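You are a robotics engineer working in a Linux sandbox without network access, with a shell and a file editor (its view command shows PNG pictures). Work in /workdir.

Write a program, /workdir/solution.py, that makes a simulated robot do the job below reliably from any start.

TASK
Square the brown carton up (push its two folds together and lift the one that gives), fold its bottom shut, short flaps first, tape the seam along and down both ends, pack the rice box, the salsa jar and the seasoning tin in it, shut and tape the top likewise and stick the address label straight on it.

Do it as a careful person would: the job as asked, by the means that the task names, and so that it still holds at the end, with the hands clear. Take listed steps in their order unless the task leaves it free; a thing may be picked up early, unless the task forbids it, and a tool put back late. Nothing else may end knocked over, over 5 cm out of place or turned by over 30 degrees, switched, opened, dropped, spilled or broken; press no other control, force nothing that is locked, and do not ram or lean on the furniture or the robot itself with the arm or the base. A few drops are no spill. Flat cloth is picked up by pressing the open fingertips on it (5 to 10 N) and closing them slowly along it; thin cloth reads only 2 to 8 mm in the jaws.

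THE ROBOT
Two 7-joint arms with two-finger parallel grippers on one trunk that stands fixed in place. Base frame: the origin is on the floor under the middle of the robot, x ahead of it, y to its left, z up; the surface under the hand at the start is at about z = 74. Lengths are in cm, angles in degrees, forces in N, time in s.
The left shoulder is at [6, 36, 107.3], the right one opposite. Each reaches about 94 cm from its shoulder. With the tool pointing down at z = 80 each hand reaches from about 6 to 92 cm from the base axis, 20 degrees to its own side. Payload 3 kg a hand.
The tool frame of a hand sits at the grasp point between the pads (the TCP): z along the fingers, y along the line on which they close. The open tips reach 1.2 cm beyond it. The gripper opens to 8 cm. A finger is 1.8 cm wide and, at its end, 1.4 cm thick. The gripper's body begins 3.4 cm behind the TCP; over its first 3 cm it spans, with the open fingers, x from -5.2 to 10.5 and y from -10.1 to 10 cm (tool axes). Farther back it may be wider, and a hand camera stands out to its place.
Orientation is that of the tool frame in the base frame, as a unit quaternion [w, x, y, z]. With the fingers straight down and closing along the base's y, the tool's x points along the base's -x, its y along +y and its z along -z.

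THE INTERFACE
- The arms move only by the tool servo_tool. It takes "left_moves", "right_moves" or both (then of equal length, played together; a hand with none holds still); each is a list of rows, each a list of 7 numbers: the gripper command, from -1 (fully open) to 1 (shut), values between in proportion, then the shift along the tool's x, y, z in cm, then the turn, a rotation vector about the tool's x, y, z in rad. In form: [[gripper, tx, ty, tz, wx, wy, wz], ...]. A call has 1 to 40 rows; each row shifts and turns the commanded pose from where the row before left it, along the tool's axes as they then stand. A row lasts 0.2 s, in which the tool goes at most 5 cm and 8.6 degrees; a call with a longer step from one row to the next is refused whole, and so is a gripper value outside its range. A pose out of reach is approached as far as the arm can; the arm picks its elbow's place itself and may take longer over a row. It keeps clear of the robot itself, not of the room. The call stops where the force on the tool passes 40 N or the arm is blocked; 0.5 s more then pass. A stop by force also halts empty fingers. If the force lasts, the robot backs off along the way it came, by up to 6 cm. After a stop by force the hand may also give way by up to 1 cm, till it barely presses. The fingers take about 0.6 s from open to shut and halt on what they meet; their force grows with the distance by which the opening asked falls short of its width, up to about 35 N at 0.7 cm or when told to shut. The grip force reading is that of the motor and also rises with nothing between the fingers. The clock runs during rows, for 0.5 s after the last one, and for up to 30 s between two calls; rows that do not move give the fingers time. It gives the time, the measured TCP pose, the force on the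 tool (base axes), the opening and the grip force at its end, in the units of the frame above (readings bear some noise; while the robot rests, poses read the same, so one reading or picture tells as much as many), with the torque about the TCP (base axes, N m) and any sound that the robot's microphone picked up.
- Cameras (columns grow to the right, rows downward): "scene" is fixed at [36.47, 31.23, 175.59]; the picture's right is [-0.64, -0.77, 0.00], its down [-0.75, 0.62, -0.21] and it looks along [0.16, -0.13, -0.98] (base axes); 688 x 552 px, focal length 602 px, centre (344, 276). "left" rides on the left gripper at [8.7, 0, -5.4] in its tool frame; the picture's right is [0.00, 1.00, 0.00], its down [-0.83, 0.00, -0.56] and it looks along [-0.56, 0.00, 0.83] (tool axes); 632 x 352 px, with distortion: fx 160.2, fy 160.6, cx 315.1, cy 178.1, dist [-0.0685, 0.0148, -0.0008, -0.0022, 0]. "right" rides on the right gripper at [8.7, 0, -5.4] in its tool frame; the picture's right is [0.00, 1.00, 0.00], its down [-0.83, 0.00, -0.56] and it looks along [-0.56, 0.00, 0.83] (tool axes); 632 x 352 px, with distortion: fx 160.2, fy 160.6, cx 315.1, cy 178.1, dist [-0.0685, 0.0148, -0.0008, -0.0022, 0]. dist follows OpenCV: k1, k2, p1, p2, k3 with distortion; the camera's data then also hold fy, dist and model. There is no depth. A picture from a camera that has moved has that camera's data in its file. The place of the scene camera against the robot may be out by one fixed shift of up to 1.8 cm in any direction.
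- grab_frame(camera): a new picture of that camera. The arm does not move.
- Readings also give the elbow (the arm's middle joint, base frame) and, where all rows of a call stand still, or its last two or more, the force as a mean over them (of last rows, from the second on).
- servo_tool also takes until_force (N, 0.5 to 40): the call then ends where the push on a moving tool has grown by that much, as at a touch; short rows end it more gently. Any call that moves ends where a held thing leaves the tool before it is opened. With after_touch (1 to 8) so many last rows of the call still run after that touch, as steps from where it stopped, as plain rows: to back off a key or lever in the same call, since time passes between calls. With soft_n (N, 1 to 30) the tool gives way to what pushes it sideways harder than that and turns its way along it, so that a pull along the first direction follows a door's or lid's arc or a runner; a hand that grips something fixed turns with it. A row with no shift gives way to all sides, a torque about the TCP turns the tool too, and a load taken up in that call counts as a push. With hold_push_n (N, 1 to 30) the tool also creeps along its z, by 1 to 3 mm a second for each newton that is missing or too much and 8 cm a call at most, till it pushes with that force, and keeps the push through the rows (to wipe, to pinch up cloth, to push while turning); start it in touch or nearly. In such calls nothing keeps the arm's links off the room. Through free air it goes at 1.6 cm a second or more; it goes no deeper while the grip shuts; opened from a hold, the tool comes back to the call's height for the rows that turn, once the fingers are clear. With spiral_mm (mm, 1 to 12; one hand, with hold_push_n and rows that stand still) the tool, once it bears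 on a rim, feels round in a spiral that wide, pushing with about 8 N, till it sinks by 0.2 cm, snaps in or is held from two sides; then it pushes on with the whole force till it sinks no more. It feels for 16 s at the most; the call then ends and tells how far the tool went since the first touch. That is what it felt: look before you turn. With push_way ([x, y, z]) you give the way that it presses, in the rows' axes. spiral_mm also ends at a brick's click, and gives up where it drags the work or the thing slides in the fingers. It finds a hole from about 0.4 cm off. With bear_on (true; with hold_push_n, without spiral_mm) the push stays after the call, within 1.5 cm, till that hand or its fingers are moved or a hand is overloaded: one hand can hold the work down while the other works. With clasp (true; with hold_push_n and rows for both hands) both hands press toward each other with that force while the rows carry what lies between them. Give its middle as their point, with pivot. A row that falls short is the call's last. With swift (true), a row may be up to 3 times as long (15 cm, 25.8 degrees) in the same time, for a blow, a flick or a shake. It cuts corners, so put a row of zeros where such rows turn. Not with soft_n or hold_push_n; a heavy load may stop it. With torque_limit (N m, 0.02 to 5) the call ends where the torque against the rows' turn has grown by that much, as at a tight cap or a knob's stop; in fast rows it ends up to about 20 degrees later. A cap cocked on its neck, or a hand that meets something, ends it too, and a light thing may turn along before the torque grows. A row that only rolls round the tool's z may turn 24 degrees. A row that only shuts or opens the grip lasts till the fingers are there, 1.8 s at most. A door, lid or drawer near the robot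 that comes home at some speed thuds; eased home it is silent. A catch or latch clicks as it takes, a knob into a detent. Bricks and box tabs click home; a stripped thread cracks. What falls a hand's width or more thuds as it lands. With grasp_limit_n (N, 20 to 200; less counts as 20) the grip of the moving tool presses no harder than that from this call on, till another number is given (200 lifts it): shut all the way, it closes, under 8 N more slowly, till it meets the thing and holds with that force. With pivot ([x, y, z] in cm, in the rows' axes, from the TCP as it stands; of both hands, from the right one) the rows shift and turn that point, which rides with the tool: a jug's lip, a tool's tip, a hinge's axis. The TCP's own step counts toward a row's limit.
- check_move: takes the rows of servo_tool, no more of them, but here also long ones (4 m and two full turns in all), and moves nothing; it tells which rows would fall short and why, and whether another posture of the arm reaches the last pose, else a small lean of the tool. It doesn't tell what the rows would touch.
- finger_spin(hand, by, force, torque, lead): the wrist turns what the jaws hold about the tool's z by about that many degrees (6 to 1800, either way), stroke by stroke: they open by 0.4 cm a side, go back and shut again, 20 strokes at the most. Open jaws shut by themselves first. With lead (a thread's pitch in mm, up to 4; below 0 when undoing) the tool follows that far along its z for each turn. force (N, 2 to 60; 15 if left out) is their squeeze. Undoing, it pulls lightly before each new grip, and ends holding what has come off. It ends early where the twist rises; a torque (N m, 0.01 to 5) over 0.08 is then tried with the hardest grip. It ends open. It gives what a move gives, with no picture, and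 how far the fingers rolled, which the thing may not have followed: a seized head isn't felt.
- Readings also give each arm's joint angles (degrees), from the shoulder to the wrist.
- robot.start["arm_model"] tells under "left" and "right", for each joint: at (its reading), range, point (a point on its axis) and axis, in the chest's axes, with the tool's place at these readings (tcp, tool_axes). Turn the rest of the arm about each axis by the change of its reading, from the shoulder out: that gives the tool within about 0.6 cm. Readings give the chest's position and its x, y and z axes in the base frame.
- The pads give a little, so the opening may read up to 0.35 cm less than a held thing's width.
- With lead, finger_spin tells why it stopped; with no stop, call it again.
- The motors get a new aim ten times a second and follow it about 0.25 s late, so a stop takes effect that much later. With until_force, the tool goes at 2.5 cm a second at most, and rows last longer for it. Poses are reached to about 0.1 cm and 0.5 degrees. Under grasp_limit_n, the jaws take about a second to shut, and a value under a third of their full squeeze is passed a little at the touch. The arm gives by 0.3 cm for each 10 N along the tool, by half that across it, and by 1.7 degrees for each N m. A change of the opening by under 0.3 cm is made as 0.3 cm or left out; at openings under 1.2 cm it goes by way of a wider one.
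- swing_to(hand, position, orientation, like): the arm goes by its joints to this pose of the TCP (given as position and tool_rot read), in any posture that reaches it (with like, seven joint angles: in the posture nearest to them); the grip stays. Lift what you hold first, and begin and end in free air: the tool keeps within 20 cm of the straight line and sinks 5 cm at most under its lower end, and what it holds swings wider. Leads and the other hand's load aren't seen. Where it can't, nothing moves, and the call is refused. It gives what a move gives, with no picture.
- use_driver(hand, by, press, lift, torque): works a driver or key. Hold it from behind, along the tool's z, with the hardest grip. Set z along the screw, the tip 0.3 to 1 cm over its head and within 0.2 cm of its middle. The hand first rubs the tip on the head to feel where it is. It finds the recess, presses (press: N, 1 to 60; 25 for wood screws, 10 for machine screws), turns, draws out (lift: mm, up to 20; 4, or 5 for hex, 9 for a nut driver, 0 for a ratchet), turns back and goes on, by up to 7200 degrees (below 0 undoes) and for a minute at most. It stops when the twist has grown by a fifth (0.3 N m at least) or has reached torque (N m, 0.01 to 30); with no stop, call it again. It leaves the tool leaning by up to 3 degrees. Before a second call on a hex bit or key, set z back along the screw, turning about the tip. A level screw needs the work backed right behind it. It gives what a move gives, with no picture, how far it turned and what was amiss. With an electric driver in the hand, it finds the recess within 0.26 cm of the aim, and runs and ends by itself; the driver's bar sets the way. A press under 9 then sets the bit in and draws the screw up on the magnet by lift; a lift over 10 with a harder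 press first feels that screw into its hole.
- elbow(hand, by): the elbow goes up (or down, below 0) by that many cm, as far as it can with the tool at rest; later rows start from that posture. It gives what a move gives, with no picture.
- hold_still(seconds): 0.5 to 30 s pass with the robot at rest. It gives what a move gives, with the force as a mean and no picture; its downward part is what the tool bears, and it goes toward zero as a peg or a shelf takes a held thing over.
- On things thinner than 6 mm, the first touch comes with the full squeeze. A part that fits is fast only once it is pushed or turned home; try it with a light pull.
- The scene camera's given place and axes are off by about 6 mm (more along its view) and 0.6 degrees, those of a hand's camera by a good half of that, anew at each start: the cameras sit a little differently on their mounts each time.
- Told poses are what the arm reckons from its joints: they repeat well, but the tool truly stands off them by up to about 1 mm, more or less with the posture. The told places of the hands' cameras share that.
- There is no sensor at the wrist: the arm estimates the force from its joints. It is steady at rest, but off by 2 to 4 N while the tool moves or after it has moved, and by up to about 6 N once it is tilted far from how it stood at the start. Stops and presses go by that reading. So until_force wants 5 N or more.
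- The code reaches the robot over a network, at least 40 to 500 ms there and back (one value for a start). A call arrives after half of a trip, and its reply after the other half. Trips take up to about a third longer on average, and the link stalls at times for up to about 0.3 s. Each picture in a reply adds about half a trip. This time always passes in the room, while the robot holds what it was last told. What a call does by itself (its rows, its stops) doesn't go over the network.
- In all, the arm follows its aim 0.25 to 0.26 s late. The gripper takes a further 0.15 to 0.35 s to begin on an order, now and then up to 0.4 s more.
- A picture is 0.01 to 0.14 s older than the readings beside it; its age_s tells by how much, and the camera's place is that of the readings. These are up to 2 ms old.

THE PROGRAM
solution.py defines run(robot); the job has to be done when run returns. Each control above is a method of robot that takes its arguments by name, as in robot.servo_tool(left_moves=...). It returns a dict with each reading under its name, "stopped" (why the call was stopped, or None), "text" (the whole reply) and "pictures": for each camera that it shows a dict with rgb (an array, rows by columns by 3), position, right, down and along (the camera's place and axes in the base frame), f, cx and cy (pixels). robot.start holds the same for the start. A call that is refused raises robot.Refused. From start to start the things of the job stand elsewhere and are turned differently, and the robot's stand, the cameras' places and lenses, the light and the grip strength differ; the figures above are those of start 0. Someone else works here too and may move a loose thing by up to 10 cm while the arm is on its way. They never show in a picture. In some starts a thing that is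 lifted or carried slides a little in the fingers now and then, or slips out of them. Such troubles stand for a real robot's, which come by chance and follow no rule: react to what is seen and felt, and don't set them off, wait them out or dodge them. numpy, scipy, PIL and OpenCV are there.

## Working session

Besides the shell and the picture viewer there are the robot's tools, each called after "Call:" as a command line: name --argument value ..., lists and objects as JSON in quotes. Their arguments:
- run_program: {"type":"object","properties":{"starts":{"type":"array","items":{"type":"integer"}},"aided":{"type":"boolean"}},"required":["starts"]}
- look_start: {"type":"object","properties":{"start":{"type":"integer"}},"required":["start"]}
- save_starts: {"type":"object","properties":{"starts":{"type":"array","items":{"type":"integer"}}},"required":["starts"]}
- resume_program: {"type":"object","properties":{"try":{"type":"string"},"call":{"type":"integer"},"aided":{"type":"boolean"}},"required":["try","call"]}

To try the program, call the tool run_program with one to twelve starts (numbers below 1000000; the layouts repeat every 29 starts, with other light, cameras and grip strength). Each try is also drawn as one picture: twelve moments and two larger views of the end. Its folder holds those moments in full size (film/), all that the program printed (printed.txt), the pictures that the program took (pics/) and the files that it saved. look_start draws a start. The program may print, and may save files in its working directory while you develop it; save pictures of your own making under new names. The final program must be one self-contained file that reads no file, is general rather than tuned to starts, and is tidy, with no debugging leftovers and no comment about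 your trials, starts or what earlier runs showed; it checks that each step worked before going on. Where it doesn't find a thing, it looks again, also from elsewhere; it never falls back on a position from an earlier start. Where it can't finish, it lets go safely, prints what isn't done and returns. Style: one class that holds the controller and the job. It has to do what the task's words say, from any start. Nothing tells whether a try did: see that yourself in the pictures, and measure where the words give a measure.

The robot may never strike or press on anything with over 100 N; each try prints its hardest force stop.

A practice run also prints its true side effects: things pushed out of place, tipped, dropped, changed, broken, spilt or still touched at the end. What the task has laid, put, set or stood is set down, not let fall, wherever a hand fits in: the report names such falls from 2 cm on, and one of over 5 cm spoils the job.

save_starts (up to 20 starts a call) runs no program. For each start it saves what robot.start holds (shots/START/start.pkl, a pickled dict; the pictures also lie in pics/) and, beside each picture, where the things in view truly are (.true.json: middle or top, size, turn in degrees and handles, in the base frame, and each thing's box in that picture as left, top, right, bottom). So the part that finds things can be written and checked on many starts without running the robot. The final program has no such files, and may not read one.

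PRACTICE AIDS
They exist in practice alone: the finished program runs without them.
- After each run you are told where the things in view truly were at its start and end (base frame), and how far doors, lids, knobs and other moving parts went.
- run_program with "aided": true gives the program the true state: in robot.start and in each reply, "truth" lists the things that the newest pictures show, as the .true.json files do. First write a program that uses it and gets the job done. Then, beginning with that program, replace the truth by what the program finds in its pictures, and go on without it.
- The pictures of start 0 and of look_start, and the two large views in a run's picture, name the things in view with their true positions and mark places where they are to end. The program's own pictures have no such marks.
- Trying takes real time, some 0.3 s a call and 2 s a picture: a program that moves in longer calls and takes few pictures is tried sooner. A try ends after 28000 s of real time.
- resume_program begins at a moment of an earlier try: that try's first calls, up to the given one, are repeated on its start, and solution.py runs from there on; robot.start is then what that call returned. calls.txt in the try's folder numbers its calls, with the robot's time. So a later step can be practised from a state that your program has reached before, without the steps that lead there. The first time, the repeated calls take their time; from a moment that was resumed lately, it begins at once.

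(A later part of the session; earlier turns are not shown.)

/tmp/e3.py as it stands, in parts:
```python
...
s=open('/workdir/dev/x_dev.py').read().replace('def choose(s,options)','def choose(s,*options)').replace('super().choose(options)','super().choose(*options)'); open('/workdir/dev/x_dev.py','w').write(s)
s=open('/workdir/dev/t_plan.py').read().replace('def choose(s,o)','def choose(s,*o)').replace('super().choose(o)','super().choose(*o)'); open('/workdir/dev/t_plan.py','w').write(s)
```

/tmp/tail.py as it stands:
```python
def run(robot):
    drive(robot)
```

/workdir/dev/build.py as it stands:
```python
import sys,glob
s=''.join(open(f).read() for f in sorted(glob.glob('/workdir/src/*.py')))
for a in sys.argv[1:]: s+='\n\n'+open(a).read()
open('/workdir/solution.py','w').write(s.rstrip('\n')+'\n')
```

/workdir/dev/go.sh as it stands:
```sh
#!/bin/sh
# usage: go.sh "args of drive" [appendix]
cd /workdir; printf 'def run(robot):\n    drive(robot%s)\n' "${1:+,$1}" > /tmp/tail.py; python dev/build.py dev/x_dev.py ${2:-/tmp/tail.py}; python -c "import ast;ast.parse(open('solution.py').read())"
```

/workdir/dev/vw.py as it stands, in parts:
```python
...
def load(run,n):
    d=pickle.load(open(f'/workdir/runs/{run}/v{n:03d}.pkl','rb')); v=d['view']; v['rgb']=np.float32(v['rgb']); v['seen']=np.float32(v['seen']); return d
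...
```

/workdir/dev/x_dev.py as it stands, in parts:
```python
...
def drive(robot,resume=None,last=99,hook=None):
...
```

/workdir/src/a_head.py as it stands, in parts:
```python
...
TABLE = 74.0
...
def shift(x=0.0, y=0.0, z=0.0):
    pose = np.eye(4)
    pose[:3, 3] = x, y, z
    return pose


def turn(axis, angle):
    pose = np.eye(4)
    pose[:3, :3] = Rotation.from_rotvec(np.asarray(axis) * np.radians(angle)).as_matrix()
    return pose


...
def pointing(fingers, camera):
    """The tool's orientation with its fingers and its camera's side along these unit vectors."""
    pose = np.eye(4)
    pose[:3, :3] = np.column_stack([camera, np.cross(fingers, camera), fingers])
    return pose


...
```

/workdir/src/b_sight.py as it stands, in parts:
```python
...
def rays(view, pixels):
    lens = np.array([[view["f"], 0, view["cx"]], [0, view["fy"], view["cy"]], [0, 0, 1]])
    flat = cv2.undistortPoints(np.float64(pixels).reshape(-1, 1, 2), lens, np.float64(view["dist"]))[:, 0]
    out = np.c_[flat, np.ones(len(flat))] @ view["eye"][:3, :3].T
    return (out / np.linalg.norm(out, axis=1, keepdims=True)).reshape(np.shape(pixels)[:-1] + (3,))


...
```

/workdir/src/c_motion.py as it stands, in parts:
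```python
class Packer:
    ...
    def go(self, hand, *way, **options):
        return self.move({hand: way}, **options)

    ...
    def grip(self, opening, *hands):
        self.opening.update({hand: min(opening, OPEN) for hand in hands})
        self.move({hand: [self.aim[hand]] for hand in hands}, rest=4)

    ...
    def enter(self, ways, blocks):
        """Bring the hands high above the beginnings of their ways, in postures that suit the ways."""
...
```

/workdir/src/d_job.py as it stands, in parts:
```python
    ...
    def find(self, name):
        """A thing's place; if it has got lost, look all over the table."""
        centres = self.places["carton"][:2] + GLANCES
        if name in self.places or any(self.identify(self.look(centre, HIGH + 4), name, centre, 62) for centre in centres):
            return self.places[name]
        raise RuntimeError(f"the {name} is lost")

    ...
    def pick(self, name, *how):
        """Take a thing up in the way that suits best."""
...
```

```bash
cd /workdir; cat > /tmp/x.py <<'E'
def topple(s):
    for name,at,push in (('rice',(52,66),1),('jar',(44,40),0),('tin',(36,58),1)):
        h=s.pick(name,['left']).hand
        p=shift(*at,TABLE+(11.5 if push else 11))@(turn(X,-75)@pointing(-Z,X) if push else turn(X,-68)@pointing(-Z,-Y))
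        s.enter({h:[p]},[]); s.go(h,p,rest=2)
        s.grip(8,h); s.held=None; s.load[h]=(); s.go(h,s.aim[h]@shift(z=-4)); s.find(name)
def run(robot):
    drive(robot,('079_start30',9),12,topple)
E
dev/go.sh "" /tmp/x.py
```

```text
(no output)
```

Call:
resume_program --try "079_start30" --call 230 --aided true

```text
start 30: the program ran to its end; ended at 775 s after 163 calls; force stops 0; side effects: parcel salsa was dropped, not set down; parcel spice was dropped, not set down; salsa jar was let fall 7 cm into its place; seasoning tin was let fall 8 cm into its place; picture: runs/083_start30/film.png
truly, at the start (base frame, cm): brown carton middle [42.4, 21.8, 74.2], turned -10.0 degrees; rice box middle [46.9, 48.3, 77.6], turned 131.0 degrees; brown carton inside top [41.6, 17.4, 82.3], turned -10.0 degrees; salsa jar middle [30.0, 1.6, 77.5], turned -140.0 degrees; seasoning tin middle [38.2, 55.1, 77.7], turned -91.0 degrees; address label middle [61.8, 52.5, 81.5], turned -94.0 degrees; brown carton back bottom flap middle [56.5, 10.0, 75.1], turned to 0.0 degrees (shut 90.0, open 0.0); brown carton right bottom flap middle [60.0, 9.7, 74.5], turned to -0.0 degrees (shut 90.0, open 0.0); brown carton back wall middle [58.1, 19.0, 75.1], turned to 178.0 degrees (shut 90.0, open 0.0); brown carton left top flap middle [40.4, 31.0, 74.8], turned to 0.0 degrees (shut 90.0, open 0.0); brown carton front top flap middle [44.0, 30.7, 74.2], turned to 0.0 degrees (shut 90.0, open 0.0); brown carton back top flap middle [59.7, 27.9, 75.1], turned to 0.0 degrees (shut 90.0, open 0.0); brown carton front bottom flap middle [40.8, 12.8, 74.2], turned to 0.0 degrees (shut 90.0, open 0.0); red tape gun middle [54.2, -11.0, 76.9], turned 21.0 degrees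; leaflet middle [83.3, 19.6, 87.3], turned -93.0 degrees; brown carton left bottom flap middle [37.4, 13.8, 74.8], turned to 0.0 degrees (shut 90.0, open 0.0)
truly, at the end (base frame, cm): brown carton middle [52.7, 23.9, 79.2], turned 6.0 degrees; rice box middle [58.1, 17.7, 78.3], turned -83.0 degrees; brown carton inside top [53.6, 15.8, 74.8], turned 6.0 degrees; salsa jar middle [44.1, 40.3, 76.7], turned 0.0 degrees; seasoning tin middle [35.8, 47.2, 75.7], turned -10.0 degrees; address label middle [61.8, 52.5, 81.5], turned -94.0 degrees; brown carton front top flap middle [52.5, 25.2, 88.2], turned to -18.6 degrees (shut 90.0, open 0.0); brown carton back top flap middle [55.2, 6.4, 88.2], turned to -18.5 degrees (shut 90.0, open 0.0); brown carton left top flap middle [39.6, 14.1, 87.0], turned to -41.5 degrees (shut 90.0, open 0.0); red tape gun middle [54.3, -10.8, 76.9], turned 21.0 degrees; brown carton back wall middle [55.1, 7.7, 79.2], turned to 92.3 degrees (shut 90.0, open 0.0); brown carton right top flap middle [68.1, 17.5, 87.0], turned to -40.6 degrees (shut 90.0, open 0.0); brown carton left wall middle [42.3, 14.5, 79.2], turned to 87.7 degrees (shut 90.0, open 0.0); brown carton front bottom flap middle [53.1, 19.8, 74.2], turned to 90.2 degrees (shut 90.0, open 0.0); brown carton right wall middle [65.5, 17.1, 79.2], turned to 87.7 degrees (shut 90.0, open 0.0); label feeder middle [64.4, 52.3, 77.7], turned -94.0 degrees
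truly, parts that move: brown carton back bottom flap turns from 90 (shut) to 0 (open) degrees: 0 at the start, 0 to 90 on the way, 90 at the end; brown carton right bottom flap turns from 90 (shut) to 0 (open) degrees: -0 at the start, -0 to 89.9 on the way, 89.9 at the end; brown carton back wall turns from 90 (shut) to 0 (open) degrees: 178 at the start, 92.3 to 178 on the way, 92.3 at the end; brown carton left top flap turns from 90 (shut) to 0 (open) degrees: 0 at the start, -41.5 to 0 on the way, -41.5 at the end; brown carton front top flap turns from 90 (shut) to 0 (open) degrees: 0 at the start, -18.7 to 0 on the way, -18.6 at the end; brown carton back top flap turns from 90 (shut) to 0 (open) degrees: 0 at the start, -18.5 to 0 on the way, -18.5 at the end; brown carton front bottom flap turns from 90 (shut) to 0 (open) degrees: 0 at the start, 0 to 90.2 on the way, 90.2 at the end; brown carton left bottom flap turns from 90 (shut) to 0 (open) degrees: 0 at the start, 0 to 89.9 on the way, 89.9 at the end
FAILED 10 pack the jar there is no room for it within reach
10@335:there is no room for it within reach | 10@343:notdone | 10@343:there is no room for it within reach | 10@351:notdone | 10@351:there is no room for it within reach | 10@361:notdone | 10@361:there is no room for it within reach | 10@371:notdone
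```

```bash
cd /workdir; grep 'IDENT\|STEP\|filling\|see rice' runs/083_start30/log.txt | sed 's/  */ /g; s/np.float64//g; s/array//g' | cut -c1-190 | head -14; ls runs/083_start30 | grep '^v' | tr '\n' ' '
```

```text
[237 t523] see rice [ 50. 66. 130.5] 0.95 moved [-0.1 -0.1 2.6] err [-0.04, -0.01] -0.5
[239 t525] see rice [ 50. 66. 130.1] 0.95 moved [ 0. 0. -0.4] err [-0.0, -0.0] -0.9
[256 t555] IDENT rice ('rice', ([53.3, 62.3, 0.8])) [0.51, 0.34] ([53.2, 62.3, 77.6], -179.0, 0)
[279 t592] IDENT jar ('jar', ([113.4, 18.9, 0. ])) [0.46, 0.4] ([44.1, 40.3, 76.7], 0.0, 90)
[305 t638] IDENT tin ('tin lying', ([36.5, 47.6, 97.1])) [0.38, 0.55, 0.55] ([35.8, 47.2, 75.7], -10.0, 90)
[305 t638] STEP 9 pack the rice
[312 t650] see rice [53.3 62.3 0.4] 0.95 moved [-0.1 -0. -0.4] err [0.06, -0.04] -0.6
[314 t652] see rice [53.3 62.3 0.8] 0.96 moved [0.1 0. 0.4] err [0.13, -0.03] -0.2
[335 t687] filling 56
[335 t687] STEP 10 pack the jar
[343 t698] filling 58
[351 t710] filling 60
[361 t724] filling 56
[371 t739] filling 57
v237.pkl v239.pkl v255.pkl v256.pkl v262.pkl v264.pkl v278.pkl v279.pkl v286.pkl v288.pkl v304.pkl v305.pkl v312.pkl v314.pkl v334.pkl v335.pkl v342.pkl v343.pkl v350.pkl v351.pkl v360.pkl v361.pkl v370.pkl v371.pkl v381.pkl v382.pkl v392.pkl v393.pkl 
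```

```bash
cd /workdir; ls; wc -l src/*.py
```

```text
dev
pics
runs
shots
solution.py
src
start0
  164 src/a_head.py
   99 src/a_models.py
  273 src/b_sight.py
  289 src/b_ways.py
  335 src/c_motion.py
  543 src/d_job.py
 1703 total
```

```bash
cd /workdir; cat src/a_head.py src/a_models.py
```

```text
"""Erect a carton, tape its bottom, pack it, tape its top and label it.

Lengths are in cm and angles in degrees. A pose is a 4 x 4 matrix, a way is a list of poses, and
a place is (x, y, yaw) on the table.
"""
import collections
import contextlib
import heapq
import itertools
import re
import time
from functools import partial

import cv2
import numpy as np
from scipy.spatial import ConvexHull
from scipy.spatial.transform import Rotation

HANDS = ("left", "right")
SIDE = {"left": 1, "right": -1}
OTHER = {"left": "right", "right": "left"}
X, Y, Z = np.eye(3)
TABLE = 74.0
HIGH = 112.0            # a hand at this height is above everything on the table
TIP = 1.2               # the fingertips reach this far beyond the TCP
OPEN = 8.0
UNFIT = 20.0            # a plan that costs this much cannot be carried out
AHEAD = np.array([(-1, 0, 20)])     # a half plane (a, b, c) holds the points with ax + by + c < 0


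def shift(x=0.0, y=0.0, z=0.0):
    pose = np.eye(4)
    pose[:3, 3] = x, y, z
    return pose


def turn(axis, angle):
    pose = np.eye(4)
    pose[:3, :3] = Rotation.from_rotvec(np.asarray(axis) * np.radians(angle)).as_matrix()
    return pose


def frame(place, z=TABLE):
    return shift(place[0], place[1], z) @ turn(Z, place[2])


def pointing(fingers, camera):
    """The tool's orientation with its fingers and its camera's side along these unit vectors."""
    pose = np.eye(4)
    pose[:3, :3] = np.column_stack([camera, np.cross(fingers, camera), fingers])
    return pose


def at_height(pose, z):
    return shift(z=z - pose[2, 3]) @ pose


def apply(pose, points):
    return np.asarray(points) @ np.swapaxes(pose[..., :3, :3], -1, -2) + pose[..., None, :3, 3]


def wrap(angle, period=360):
    return (angle + period / 2) % period - period / 2


def sin(angle):
    return np.sin(np.radians(angle))


def cos(angle):
    return np.cos(np.radians(angle))


def stretch(ways, step, angle):
    """Fill in ways that are played together, so that no step or turn is longer than given."""
    filled = {hand: [way[0]] for hand, way in ways.items()}
    for ends in zip(*(zip(way, way[1:]) for way in ways.values())):
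        moves = [(b[:3, 3] - a[:3, 3], Rotation.from_matrix(a[:3, :3].T @ b[:3, :3]).as_rotvec())
                 for a, b in ends]
        count = int(np.ceil(max(max(np.linalg.norm(move) / step, np.degrees(np.linalg.norm(spin)) / angle)
                                for move, spin in moves) - 1e-6)) or 1
        shares = np.arange(1, count + 1)[:, None] / count
        for way, (a, _), (move, spin) in zip(filled.values(), ends, moves):
            poses = np.tile(a, (count, 1, 1))
            poses[:, :3, 3] += shares * move
            poses[:, :3, :3] = a[:3, :3] @ Rotation.from_rotvec(shares * spin).as_matrix()
            way.extend(poses)
    return {hand: np.array(way) for hand, way in filled.items()}


def jacobian(tool, points, axes):
    """The tool's shift in metres and its turn, for a turn of each joint."""
    return np.concatenate([np.cross(axes, tool[:, None, :3, 3] - points) / 100, axes], 2)


def stray(poses):
    """How far a swing through these poses leaves the straight line, as a share of what the robot allows."""
    points = poses[..., :3, 3]
    line = np.linspace(points[..., 0, :], points[..., -1, :], points.shape[-2], axis=-2)
    return np.maximum(np.linalg.norm(points - line, axis=-1).max(-1) / 20, (line[..., 2].min(-1) - points[..., 2].min(-1)) / 5)


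def block(pose, low, high):
    """An obstacle: a box between two corners in the axes of a pose."""
    low, high = np.array(low, float), np.array(high, float)
    return np.linalg.inv(pose @ shift(*(low + high) / 2)), (high - low) / 2


def clearance(balls, blocks):
    """The gap between each ball (x, y, z, radius) and the nearest block."""
    gap = np.full(balls.shape[:-1], 99.0)
    for inverse, half in blocks:
        out = np.abs(balls[..., :3] @ inverse[:3, :3].T + inverse[:3, 3]) - half
        gap = np.minimum(gap, np.linalg.norm(np.maximum(out, 0), axis=-1) + np.minimum(out.max(-1), 0))
    return gap - balls[..., 3]


def apart(first, second):
    """The least gap between two sets of balls as they move."""
    a, b = first[:, :, None], second[:, None]
    return (np.linalg.norm(a[..., :3] - b[..., :3], axis=-1) - a[..., 3] - b[..., 3]).min()


def crowding(gap, wanted):
    """A cost that rises as a gap falls below the wanted one, and rules out an overlap."""
    return 4 * np.clip(1 - gap / wanted, 0, None) ** 2 + UNFIT * (gap < 0)


def cheapest(options):
    """The best of some (choice, costs), or None.

    The costs are iterators, read only as far as needed. The longer the search lasts, the more it
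    favours the options that it knows most about.
    """
    heaps = collections.defaultdict(list)
    heaps[0] = sorted((next(costs), index, choice, costs) for index, (choice, costs) in enumerate(options))
    begun = time.process_time()
    while any(heaps.values()) and time.process_time() < begun + 150:
        haste = 0.4 + (time.process_time() - begun) / 12
        depth = min((depth for depth in heaps if heaps[depth]), key=lambda depth: heaps[depth][0][0] - haste * depth)
        total, index, choice, costs = heapq.heappop(heaps[depth])
        if total < UNFIT:
            cost = next(costs, None)
            if cost is None:
                return choice
            heapq.heappush(heaps[depth + 1], (total + cost, index, choice, costs))
    return None


def hand_balls(poses, opening=OPEN, load=()):
    """Balls that fill the gripper, its camera, the wrist and a load at each of the poses."""
    balls = [(0, y, z, radius) for y in np.linspace(-8.1, 8.1, 7) for z, radius in ((-5.5, 2.1), (-9, 2.5))]
    balls += [(-3.5, 0, -6.5, 1.9), (8.9, 0, -6.8, 2.0), (5, 0, -9, 1.4),
              (0, 0, -14, 4.6), (0, 0, -19, 4.8), (0, 0, -24, 4.8)]
    for side in (1, -1):
        balls += [(0, side * (opening / 2 + out), z, radius)
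                  for out, z, radius in ((0.6, 0.3, 0.9), (0.8, -1.0, 0.95), (1.5, -2.4, 1.2))]
    return placed(np.asarray(poses), np.array([*balls, *load]))


def placed(poses, balls):
    centres = apply(poses, balls[:, :3])
    return np.concatenate([centres, np.broadcast_to(balls[:, 3:], centres.shape[:-1] + (1,))], -1)



def box(xs, ys, zs):
    return np.array(list(itertools.product(xs, ys, zs)), float)


def drum(x, y, radius, zs):
    return np.array([(x + radius * cos(a), y + radius * sin(a), z) for a in range(0, 360, 15) for z in zs])


def both_ways(half):
    return -half, half


def bounds(name):
    points = np.concatenate([points for _, points in MODELS[name]])
    return points.min(0), points.max(0)


def lattice(low, high):
    """Small balls that fill a box."""
    points = box(*(np.linspace(a, b, 2 + int((b - a) / 3)) for a, b in zip(low, high)))
    return np.c_[points, np.zeros(len(points))]


def blocks_of(things):
    """The obstacles that some things are, given as {model: place}."""
    blocks = []
    for name, place in things.items():
        if name == "leaflet":
            blocks += [block(frame(place) @ LEAFLET, (0, -21.5, -20), (25, 21.5, 31))]
        elif name == "jar":
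            blocks += [block(frame(place) @ turn(Z, a), (-2.7, -1.5, -5), (2.7, 1.5, 7)) for a in (0, 60, 120)]
        else:
            blocks += [block(frame(place), points.min(0) - 5 * Z * (points[:, 2].min() < 2), points.max(0))
                       for _, points in MODELS[name]]
    return blocks


def carton(hinge, short, long):
    """The standing carton, with its upper flaps folded in by these angles."""
    parts = [box(both_ways(LONG + SKIN), both_ways(WIDE + SKIN), (0, hinge + SKIN))]
    for side in (1, -1):
        parts.append(np.concatenate([box((side * (LONG - out * sin(short)),), both_ways(WIDE - 0.3),
                                         (hinge - 0.35 + out * cos(short),)) for out in (0, FLAP)]))
        parts.append(np.concatenate([box(both_ways(LONG - 0.2), (side * (WIDE - out * sin(long)),),
                                         (hinge + out * cos(long),)) for out in (0, FLAP)]))
    return [("card", part) for part in parts]


LONG, WIDE = 11.65, 8.2             # from the carton's middle to the hinges of its short and long flaps
WALL, FLAP = 10.1, 8.05             # the height of its walls and of its flaps
UPTURNED, UPRIGHT = 18.2, 10.4      # the height of the upper hinges, upside down and the right way up
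SKIN = 0.15                         # its outer faces lie this far outside the hinges
PAD_EDGE = [(0.76, 5.0, 0.95), (0.76, 5.0, -0.44), (-0.98, 5.0, -0.44)]     # of the open finger at +y
RIM = 0.8
LEAFLET = shift(-9.6) @ turn(Y, 34)     # the leaflet leans back from its lower edge

# Hue (or None), saturation and brightness of each colour, where the table's grey has brightness 1.
COLOURS = {"brown": ((15, 38), (0.24, 0.9), (0.2, 9)), "card": ((15, 46), (0.2, 1.1), (-0.1, 9)),
           "yellow": ((35, 55), (0.45, 2), (0.3, 9)), "cream": ((24, 55), (0.15, 0.6), (1.3, 9)),
           "gold": ((33, 58), (0.28, 2), (0.3, 9)), "red": ((-18, 14), (0.36, 2), (0.2, 9)),
           "orange": ((16, 36), (0.45, 2), (0.3, 9)), "green": ((85, 175), (0.22, 2), (-1, 9)),
           "white": (None, (-1, 0.25), (1.25, 9)), "silver": (None, (-1, 0.28), (1.15, 999)),
           "pale": (None, (-1, 0.35), (0.4, 9)),
           "slate": ((170, 280), (0.05, 0.6), (-1, 0.75)), "dark": (None, (-1, 0.45), (-1, 0.5))}

# A model is a list of convex parts, each in front of those before it, with the colours that it may show.
MODELS = {
    "flat": [("brown", box(both_ways(13.1), both_ways(19.5), (0.3, 0.9)))],
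    "tall": [("card", box(both_ways(13.1), both_ways(WIDE + SKIN), (0, 2 * (LONG + SKIN))))],
    "tube": carton(UPTURNED, 0, 0), "bottom folded": carton(UPTURNED, 90, 46),
    "bottom taped": carton(UPTURNED, 90, 90),
    "on its side": [("card", box((-13.1, 5.3), both_ways(WIDE + SKIN), (0, 2 * (LONG + SKIN))))],
    "open": carton(UPRIGHT, 0, 0), "spread": carton(UPRIGHT, -41, -19),
    "top folded": carton(UPRIGHT, 60, 46), "top taped": carton(UPRIGHT, 90, 90),
    "rice": [("yellow cream", box(both_ways(5.25), both_ways(2.0), (0, 7.2)))],
    "jar": [("red pale", drum(0, 0, 2.7, (0, 5.8))), ("gold pale", drum(0, 0, 2.6, (6.0, 7.0)))],
    "tin": [("green pale", box(both_ways(2.8), both_ways(1.7), (0, 7.0))),
            ("silver", box(both_ways(2.8), both_ways(1.7), (7.0, 7.4)))],
    "rice lying": [("yellow cream", box(both_ways(5.25), both_ways(3.6), (0, 4)))],
    "jar lying": [(colours, drum(2.7, 0, 2.7, xs)[:, ::-1]) for colours, xs in (("red pale", (-3.5, 2.3)), ("gold", (2.5, 3.5)))],
    "tin lying": [("green pale", box(both_ways(3.7), both_ways(2.8), (0, 3.4)))],
    "tin on edge": [("green pale", box(both_ways(3.7), both_ways(1.7), (0, 5.6)))],
    "gun": [("red", box((-15.2, -2.4), (-2.8, -0.6), (1.3, 4.5))),
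            ("orange dark", np.r_[drum(14.2, -5.15, 1.1, (0.9, 5.3)), box((6.0,), (2.0,), (0.9, 5.3))]),
            ("orange", drum(3.6, 0.9, 5.3, (0.9, 5.4))), ("red", drum(3.6, 0.9, 3.8, (5.5,)))],
    "label": [("slate dark", box((-3.3, 8.5), both_ways(6.0), (0, 7.4))),
              ("white", box(both_ways(5.7), both_ways(3.8), (7.5,)))],
    "stuck label": [("white", box(both_ways(5.7), both_ways(3.8), (UPRIGHT + SKIN,)))],
    "leaflet": [(colour, apply(LEAFLET, box((0,), ys, zs))) for colour, ys, zs in (
        ("white", both_ways(21), (0, 10)), ("brown", (-4.4, 4.4), (2.3, 7.8)), ("brown", (-18.5, -9), (1.2, 8.2)))],
}
GOODS = "rice", "jar", "tin"
THINGS = "leaflet", "gun", "label", *GOODS
SEEN, WELL_SEEN = 0.1, 0.4      # the merits of a fit that shows a thing, and of one that leaves no doubt
YAWS = {"jar": (0,), "flat": range(0, 180, 15), "rice": range(0, 180, 20), "tin": range(0, 180, 30),
        "leaflet": range(-75, 76, 15)}
GLANCES = np.array([(0, 0), (-5, 22), (-5, -22), (10, 0)])      # where else to look from
```

```bash
cd /workdir; cat src/b_sight.py
```

```text
def project(view, points):
    """The pixels at which a view shows points."""
    local = apply(np.linalg.inv(view["eye"]), np.reshape(points, (-1, 3)))
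    x, y = np.clip(local[:, :2] / np.maximum(local[:, 2:], 1e-3), -2.6, 2.6).T
    k1, k2, p1, p2, k3 = view["dist"]
    r2 = x * x + y * y
    gain = 1 + r2 * (k1 + r2 * (k2 + r2 * k3))
    u = view["cx"] + view["f"] * (x * gain + 2 * p1 * x * y + p2 * (r2 + 2 * x * x))
    v = view["cy"] + view["fy"] * (y * gain + 2 * p2 * x * y + p1 * (r2 + 2 * y * y))
    return np.stack([u, v], -1).reshape(np.shape(points)[:-1] + (2,)).astype(np.float32)


def sample(image, pixels):
    return cv2.remap(image, pixels, None, cv2.INTER_LINEAR)


def rays(view, pixels):
    lens = np.array([[view["f"], 0, view["cx"]], [0, view["fy"], view["cy"]], [0, 0, 1]])
    flat = cv2.undistortPoints(np.float64(pixels).reshape(-1, 1, 2), lens, np.float64(view["dist"]))[:, 0]
    out = np.c_[flat, np.ones(len(flat))] @ view["eye"][:3, :3].T
    return (out / np.linalg.norm(out, axis=1, keepdims=True)).reshape(np.shape(pixels)[:-1] + (3,))


def level(view, points, z):
    """Where the lines of sight to points cross the height z."""
    eye = view["eye"][:3, 3]
    return eye[:2] + (points[:, :2] - eye[:2]) * (z - eye[2]) / np.minimum(points[:, 2:] - eye[2], -1e-3)


def make_view(picture, correction=(0, 0, 0)):
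    eye = shift(*np.add(picture["position"], correction))
    eye[:3, :3] = np.column_stack([picture["right"], picture["down"], picture["along"]])
    return dict(picture, eye=eye, rgb=np.float32(picture["rgb"]))


def mount_error(picture, tool):
    """How far a hand's camera sits from its told place, by where the open fingers' dark pads end."""
    view = make_view(picture)
    light = np.log(cv2.GaussianBlur(view["rgb"].mean(2), (0, 0), 0.8) + 20)
    corners = np.array(PAD_EDGE)
    shares = np.linspace(0.1, 0.9, 9)[:, None, None]
    edge = (corners[:-1] + shares * np.diff(corners, axis=0)).reshape(-1, 3)
    edge = np.r_[edge, edge * (1, -1, 1)]
    outward = np.float32(np.sign(edge[:, 1:2]) * (1.6, 0))
    best = np.zeros(3)
    for step in (0.1, 0.02):
        errors = best + step * np.array(list(itertools.product(range(-11, 12), repeat=3)))
        pixels = project(view, apply(tool, edge - errors[:, None]))
        contrast = sample(light, pixels + outward) - sample(light, pixels - outward)
        best = errors[np.argmax(np.tanh(contrast / 0.7).sum(1))]
    return best


def prepare_view(view, balls):
    """Mark what the robot hides, and scale the colours so that the table's grey becomes 1."""
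    height, width = view["rgb"].shape[:2]
    sight = rays(view, np.dstack(np.meshgrid(np.arange(1.5, width, 4), np.arange(1.5, height, 4))))
    towards = balls[:, :3] - view["eye"][:3, 3]
    spare = (towards ** 2).sum(1) - (balls[:, 3] + 0.4) ** 2
    hidden = (sight @ towards[spare > 4].T > np.sqrt(spare[spare > 4])).any(-1) | (sight[..., 2] > -0.3)
    view["seen"] = cv2.resize(np.float32(~hidden), (width, height))
    colours = cv2.resize(view["rgb"], hidden.shape[::-1], interpolation=cv2.INTER_AREA)
    greys = colours[~hidden & (sight[..., 2] < -0.6)]
    greys = greys[(greys.min(1) > 0.78 * greys.max(1)) & (greys.mean(1) > 0.7 * np.median(greys))]
    if len(greys) > 50:
        view["rgb"] = view["rgb"] / np.float32(np.median(greys, 0))
    return view


def evidence(rgb, colours):
    """How well each pixel has one of the named colours, from -1 to 1."""
    hue, saturation, brightness = cv2.split(cv2.cvtColor(rgb, cv2.COLOR_RGB2HSV))
    best = np.full_like(hue, -1)
    for colour in colours.split():
        hues, saturations, values = COLOURS[colour]
        value = brightness
        if colour == "silver":      # it is only a little brighter or warmer than the table next to it
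            table = np.median(np.r_[rgb[(saturation < 0.2) & (brightness > 0.7)], [(1, 1, 1)]], 0)
            red, green, blue = cv2.split(cv2.GaussianBlur(rgb, (0, 0), 1.5) / table + 0.01)
            value = green * (red / blue) ** 3
        margins = [(saturation - saturations[0]) / 0.1, (saturations[1] - saturation) / 0.1,
                   (value - values[0]) / 0.2, (values[1] - value) / 0.15]
        if hues:
            margins.append((np.ptp(hues) / 2 - np.abs(wrap(hue - np.mean(hues)))) / 4)
        best = np.maximum(best, np.minimum(np.min(margins, 0), 0.2 if colour == "pale" else 1))
    return np.float32(best)


def outlines(view, model, place, z):
    pose = frame(place)
    return [level(view, apply(pose, points), z) for _, points in model]


def matcher(views, model, places, reach, scale):
    """A function that tells how well a model matches the views, within a reach of these places.

    Each view is laid out flat at the model's top, with `scale` pixels to the cm. The model is painted
    on it part by part, with a rim round it that should have none of the parts' first colours.
    """
    z = TABLE + max(points[:, 2].max() for _, points in model)
    colours, sheets = list(dict(model)), []
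    for view in views:
        cover = np.concatenate([np.concatenate(outlines(view, model, place, z)) for place in places])
        low, high = cover.min(0) - reach, cover.max(0) + reach
        xs, ys = np.meshgrid(*(np.arange(a, min(b, a + 120), 1 / scale) for a, b in zip(low, high)))
        pixels = project(view, np.dstack([xs, ys, np.full_like(xs, z)]))
        seen = sample(view["seen"], pixels)
        rgb = sample(view["rgb"], pixels) * (seen > 0)[..., None]
        rim = -np.max([evidence(rgb, colour.split()[0]) for colour in colours], 0)
        weight = 1 / np.sum((view["eye"][:3, 3] - (*places[0][:2], z)) ** 2)
        sheets.append((view, low, weight, seen, [rim * seen, *(evidence(rgb, colour) * seen for colour in colours)]))

    def match(place):
        """For the rim and for each colour: the evidence in it, the area that is seen, and its whole area."""
        totals = np.zeros((len(colours) + 1, 3))
        for view, low, weight, seen, maps in sheets:
            canvas = np.zeros(seen.shape, np.uint8)
            hulls = [cv2.convexHull(np.int32(np.round((outline - low) * scale * 16)))
                     for outline in outlines(view, model, place, z)]
            cv2.polylines(canvas, hulls, True, 1, int(2 * RIM * scale), shift=4)
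            for (colour, _), hull in zip(model, hulls):
                cv2.fillConvexPoly(canvas, hull, colours.index(colour) + 2, shift=4)
            for index, values in enumerate(maps):
                mask = cv2.compare(canvas, index + 1, cv2.CMP_EQ)
                area = weight * cv2.countNonZero(mask)
                totals[index] += area * cv2.mean(values, mask)[0], area * cv2.mean(seen, mask)[0], area
        return totals

    return match


def climb(score, place, steps, rounds):
    """Go uphill from a place, with steps that are halved so many times."""
    place, steps, best = np.array(place, float), np.array(steps, float), score(place)
    for _ in range(rounds):
        for _ in range(8):
            start = best
            for move in np.r_[np.diag(steps), -np.diag(steps)]:
                value = score(place + move) if move.any() else best
                if value > best:
                    place, best = place + move, value
            if best == start:
                break
        steps /= 2
    return place


def fit(views, name, starts, fine=True):
    """Fit a thing's model to the views from some places: the best place, and its merit up to 1."""
    model = MODELS[name]
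    size = np.ptp(np.concatenate([points for _, points in model])[:, :2], axis=0).max()
    lever = 0 if name == "jar" else 115 / size
    stages = [(4 + size / 6, 2 + 16 / size, 0.6 + size / 30, 3), (2.5, 4 + 60 / size, 0.3, 4)]
    if name == "tin" and fine:      # from afar it looks much the same when it stands crosswise
        starts = [starts[0], np.add(starts[0], (0, 0, 90))]
    for reach, scale, step, rounds in stages[:1 + fine]:
        match = matcher(views, model, starts, reach, scale)

        def score(place):
            totals = match(place).sum(0)
            return totals[0] / (totals[2] + 1e-9)

        starts = [climb(score, start, (step, step, step * lever), rounds) for start in sorted(starts, key=score)[-2:]]
    x, y, yaw = max(starts, key=score)
    totals = match((x, y, yaw))
    rim, body = totals[0], totals[1:].sum(0)
    parts = totals[1:, 0] / (totals[1:, 1] + 0.03 * body[2] + 1e-9)
    merit = (rim[0] / (rim[1] + 1e-9) + body[0] / (body[1] + 1e-9) + parts.min()) / 3
    return np.array([x, y, wrap(yaw)]), merit * min(1, 2.5 * body[1] / (body[2] + 1e-9))


def without(view, things):
    """A view in which some things, given as {model: place}, are hidden."""
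    seen = view["seen"].copy()
    for name, place in things.items():
        for _, points in MODELS[name]:
            cv2.fillConvexPoly(seen, cv2.convexHull(np.int32(project(view, apply(frame(place), points)))), 0)
    return dict(view, seen=seen)


def search(views, name, centre, radius, others, edge):
    """Fit a thing from patches within a radius, beyond an edge and clear of others: the best place and its merit."""
    views, blocks = [without(view, others) for view in views], blocks_of(others)
    xs, ys = np.meshgrid(*(np.arange(c - radius, c + radius, 0.4) for c in centre[:2]))
    found = []
    for colours, points in MODELS[name]:
        colour = colours.split()[0]
        middle, expected = points.mean(0), cv2.contourArea(cv2.convexHull(np.float32(points[:, :2])))
        patches, tried = [], []
        for view in views if colour != "silver" else ():
            pixels = project(view, np.dstack([xs, ys, np.full_like(xs, TABLE + middle[2])]))
            mask = evidence(sample(view["rgb"], pixels), colour) * sample(view["seen"], pixels) > 0
            mask = cv2.morphologyEx(np.uint8(mask), cv2.MORPH_CLOSE, np.ones((3, 3), np.uint8))
            _, _, stats, centres = cv2.connectedComponentsWithStats(mask)
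            patches += zip(np.abs(np.log(0.16 * stats[1:, 4] / expected)), (xs[0, 0], ys[0, 0]) + 0.4 * centres[1:])
        for misfit, spot in sorted(patches, key=lambda patch: patch[0]):
            free = edge @ (*spot, 1) < 3 and np.linalg.norm(spot) < 115 and clearance(np.array([*spot, TABLE + 0.5, 0]), blocks) > 0
            if free and misfit < 2 and len(tried) < 10 and all(np.linalg.norm(spot - other) > 2 for other in tried):
                tried.append(spot)
                found.append(fit(views, name, [(*spot - apply(turn(Z, yaw), [middle])[0, :2], yaw)
                                               for yaw in YAWS.get(name, range(0, 360, 20))], False))
    if not found:
        return None, -1
    return fit(views, name, [max(found, key=lambda item: item[1])[0]])


def flat_turn(views, place):
    """0 if the flat carton shows the slots between its flaps left of its middle, else 180."""
    xs, ys = np.meshgrid(np.r_[-12:-6:0.3, 6:12:0.3], np.arange(2, 5, 0.1))
    depths = []
    for yaw in (0, 180):
        points = apply(frame(place) @ turn(Z, yaw), np.dstack([xs, ys, np.full_like(xs, 0.9)]))
        lines = [sample(view["rgb"], project(view, points)).mean((1, 2)) for view in views]
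        depths.append(sum(1 - line.min() / np.median(line) for line in lines))
    return 0 if depths[0] > depths[1] else 180


def shows_tape(views, pose, line):
    """Whether each point (x, z) of a line in the carton's frame is more orange than the card on both sides."""
    points = np.array([apply(pose, [(x, y, z) for y in (-1.2, -0.6, 0.6, 1.2, -5.5, -4.5, 4.5, 5.5)]) for x, z in line])
    found = np.zeros(len(line), bool)
    for view in views:
        rgb = sample(view["rgb"], project(view, points)) + 0.02
        tint = np.log(rgb[..., 0] / rgb[..., 2])
        found |= np.median(tint[:, :4], 1) - np.median(tint[:, 4:], 1) > 0.09
    return found.all()


def filling(views, pose):
    """The area in which the open carton shows something other than card."""
    xs, ys = np.meshgrid(np.arange(-10, 10, 0.25), np.arange(-6.5, 6.5, 0.25))
    areas = []
    for view in views:
        rgb = sample(view["rgb"], project(view, apply(pose, np.dstack([xs, ys, np.full_like(xs, 7.5)]))))
        hue, saturation, brightness = cv2.split(cv2.cvtColor(cv2.GaussianBlur(rgb, (0, 0), 1.2), cv2.COLOR_RGB2HSV))
        other = (np.abs(wrap(hue - np.percentile(hue, 25))) > 5) | (saturation < 0.6 * np.median(saturation))
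        areas.append(np.sum(other & (brightness > np.percentile(brightness, 30))) / 16)
    return np.mean(areas)


def table_edge(views, points, angles):
    """The table's edge beyond the points in one of some directions: (direction, distance), or None."""
    best, found = 0.45, None
    for angle in angles:
        local = apply(turn(Z, -angle), points)
        along, out = np.meshgrid(np.linspace(local[:, 1].min(), local[:, 1].max(), 80), local[:, 0].max() + np.arange(-5, 30, 0.5))
        grid = apply(turn(Z, angle), np.dstack([out, along, np.full_like(out, TABLE)]))
        steps, seen = 0, 0
        for view in views:
            pixels = project(view, grid)
            rgb, shown = np.log(sample(view["rgb"], pixels) + 0.1), sample(view["seen"], pixels) > 0.99
            shown = shown[:-3] & shown[3:]
            grey = (np.ptp(rgb[:-3], axis=-1) < 0.25) & (np.abs(rgb[:-3].mean(-1)) < 0.6)
            steps += (shown * grey * np.minimum(np.abs(rgb[3:] - rgb[:-3]).max(-1) / 0.3, 1) ** 2).sum(1)
            seen += shown.sum(1)
        scores = np.convolve(steps / (seen + 10), np.ones(3) / 3, "same")
        if scores.max() > best:
            best, found = scores.max(), (angle, out[scores.argmax(), 0] + 0.75)
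    return found


def table_of(views, things):
    """The table as half planes, its near edge first; where no edge is seen, the things bound it."""
    points = np.concatenate([apply(frame(place), points) for name, place in things.items() if name != "leaflet"
                             for _, points in MODELS[name]])
    near = table_edge(views, points, np.degrees(np.arctan2(*-things["flat"][1::-1])) + np.arange(-50, 50))
    if near is None:
        return np.r_[AHEAD, ConvexHull(points[:, :2]).equations]
    edges = [table_edge(views, points, [angle]) or (angle, apply(turn(Z, -angle), points)[:, 0].max())
             for angle in near[0] + np.arange(0, 360, 90)]
    return np.array([(cos(angle), sin(angle), -distance) for angle, distance in edges])
```

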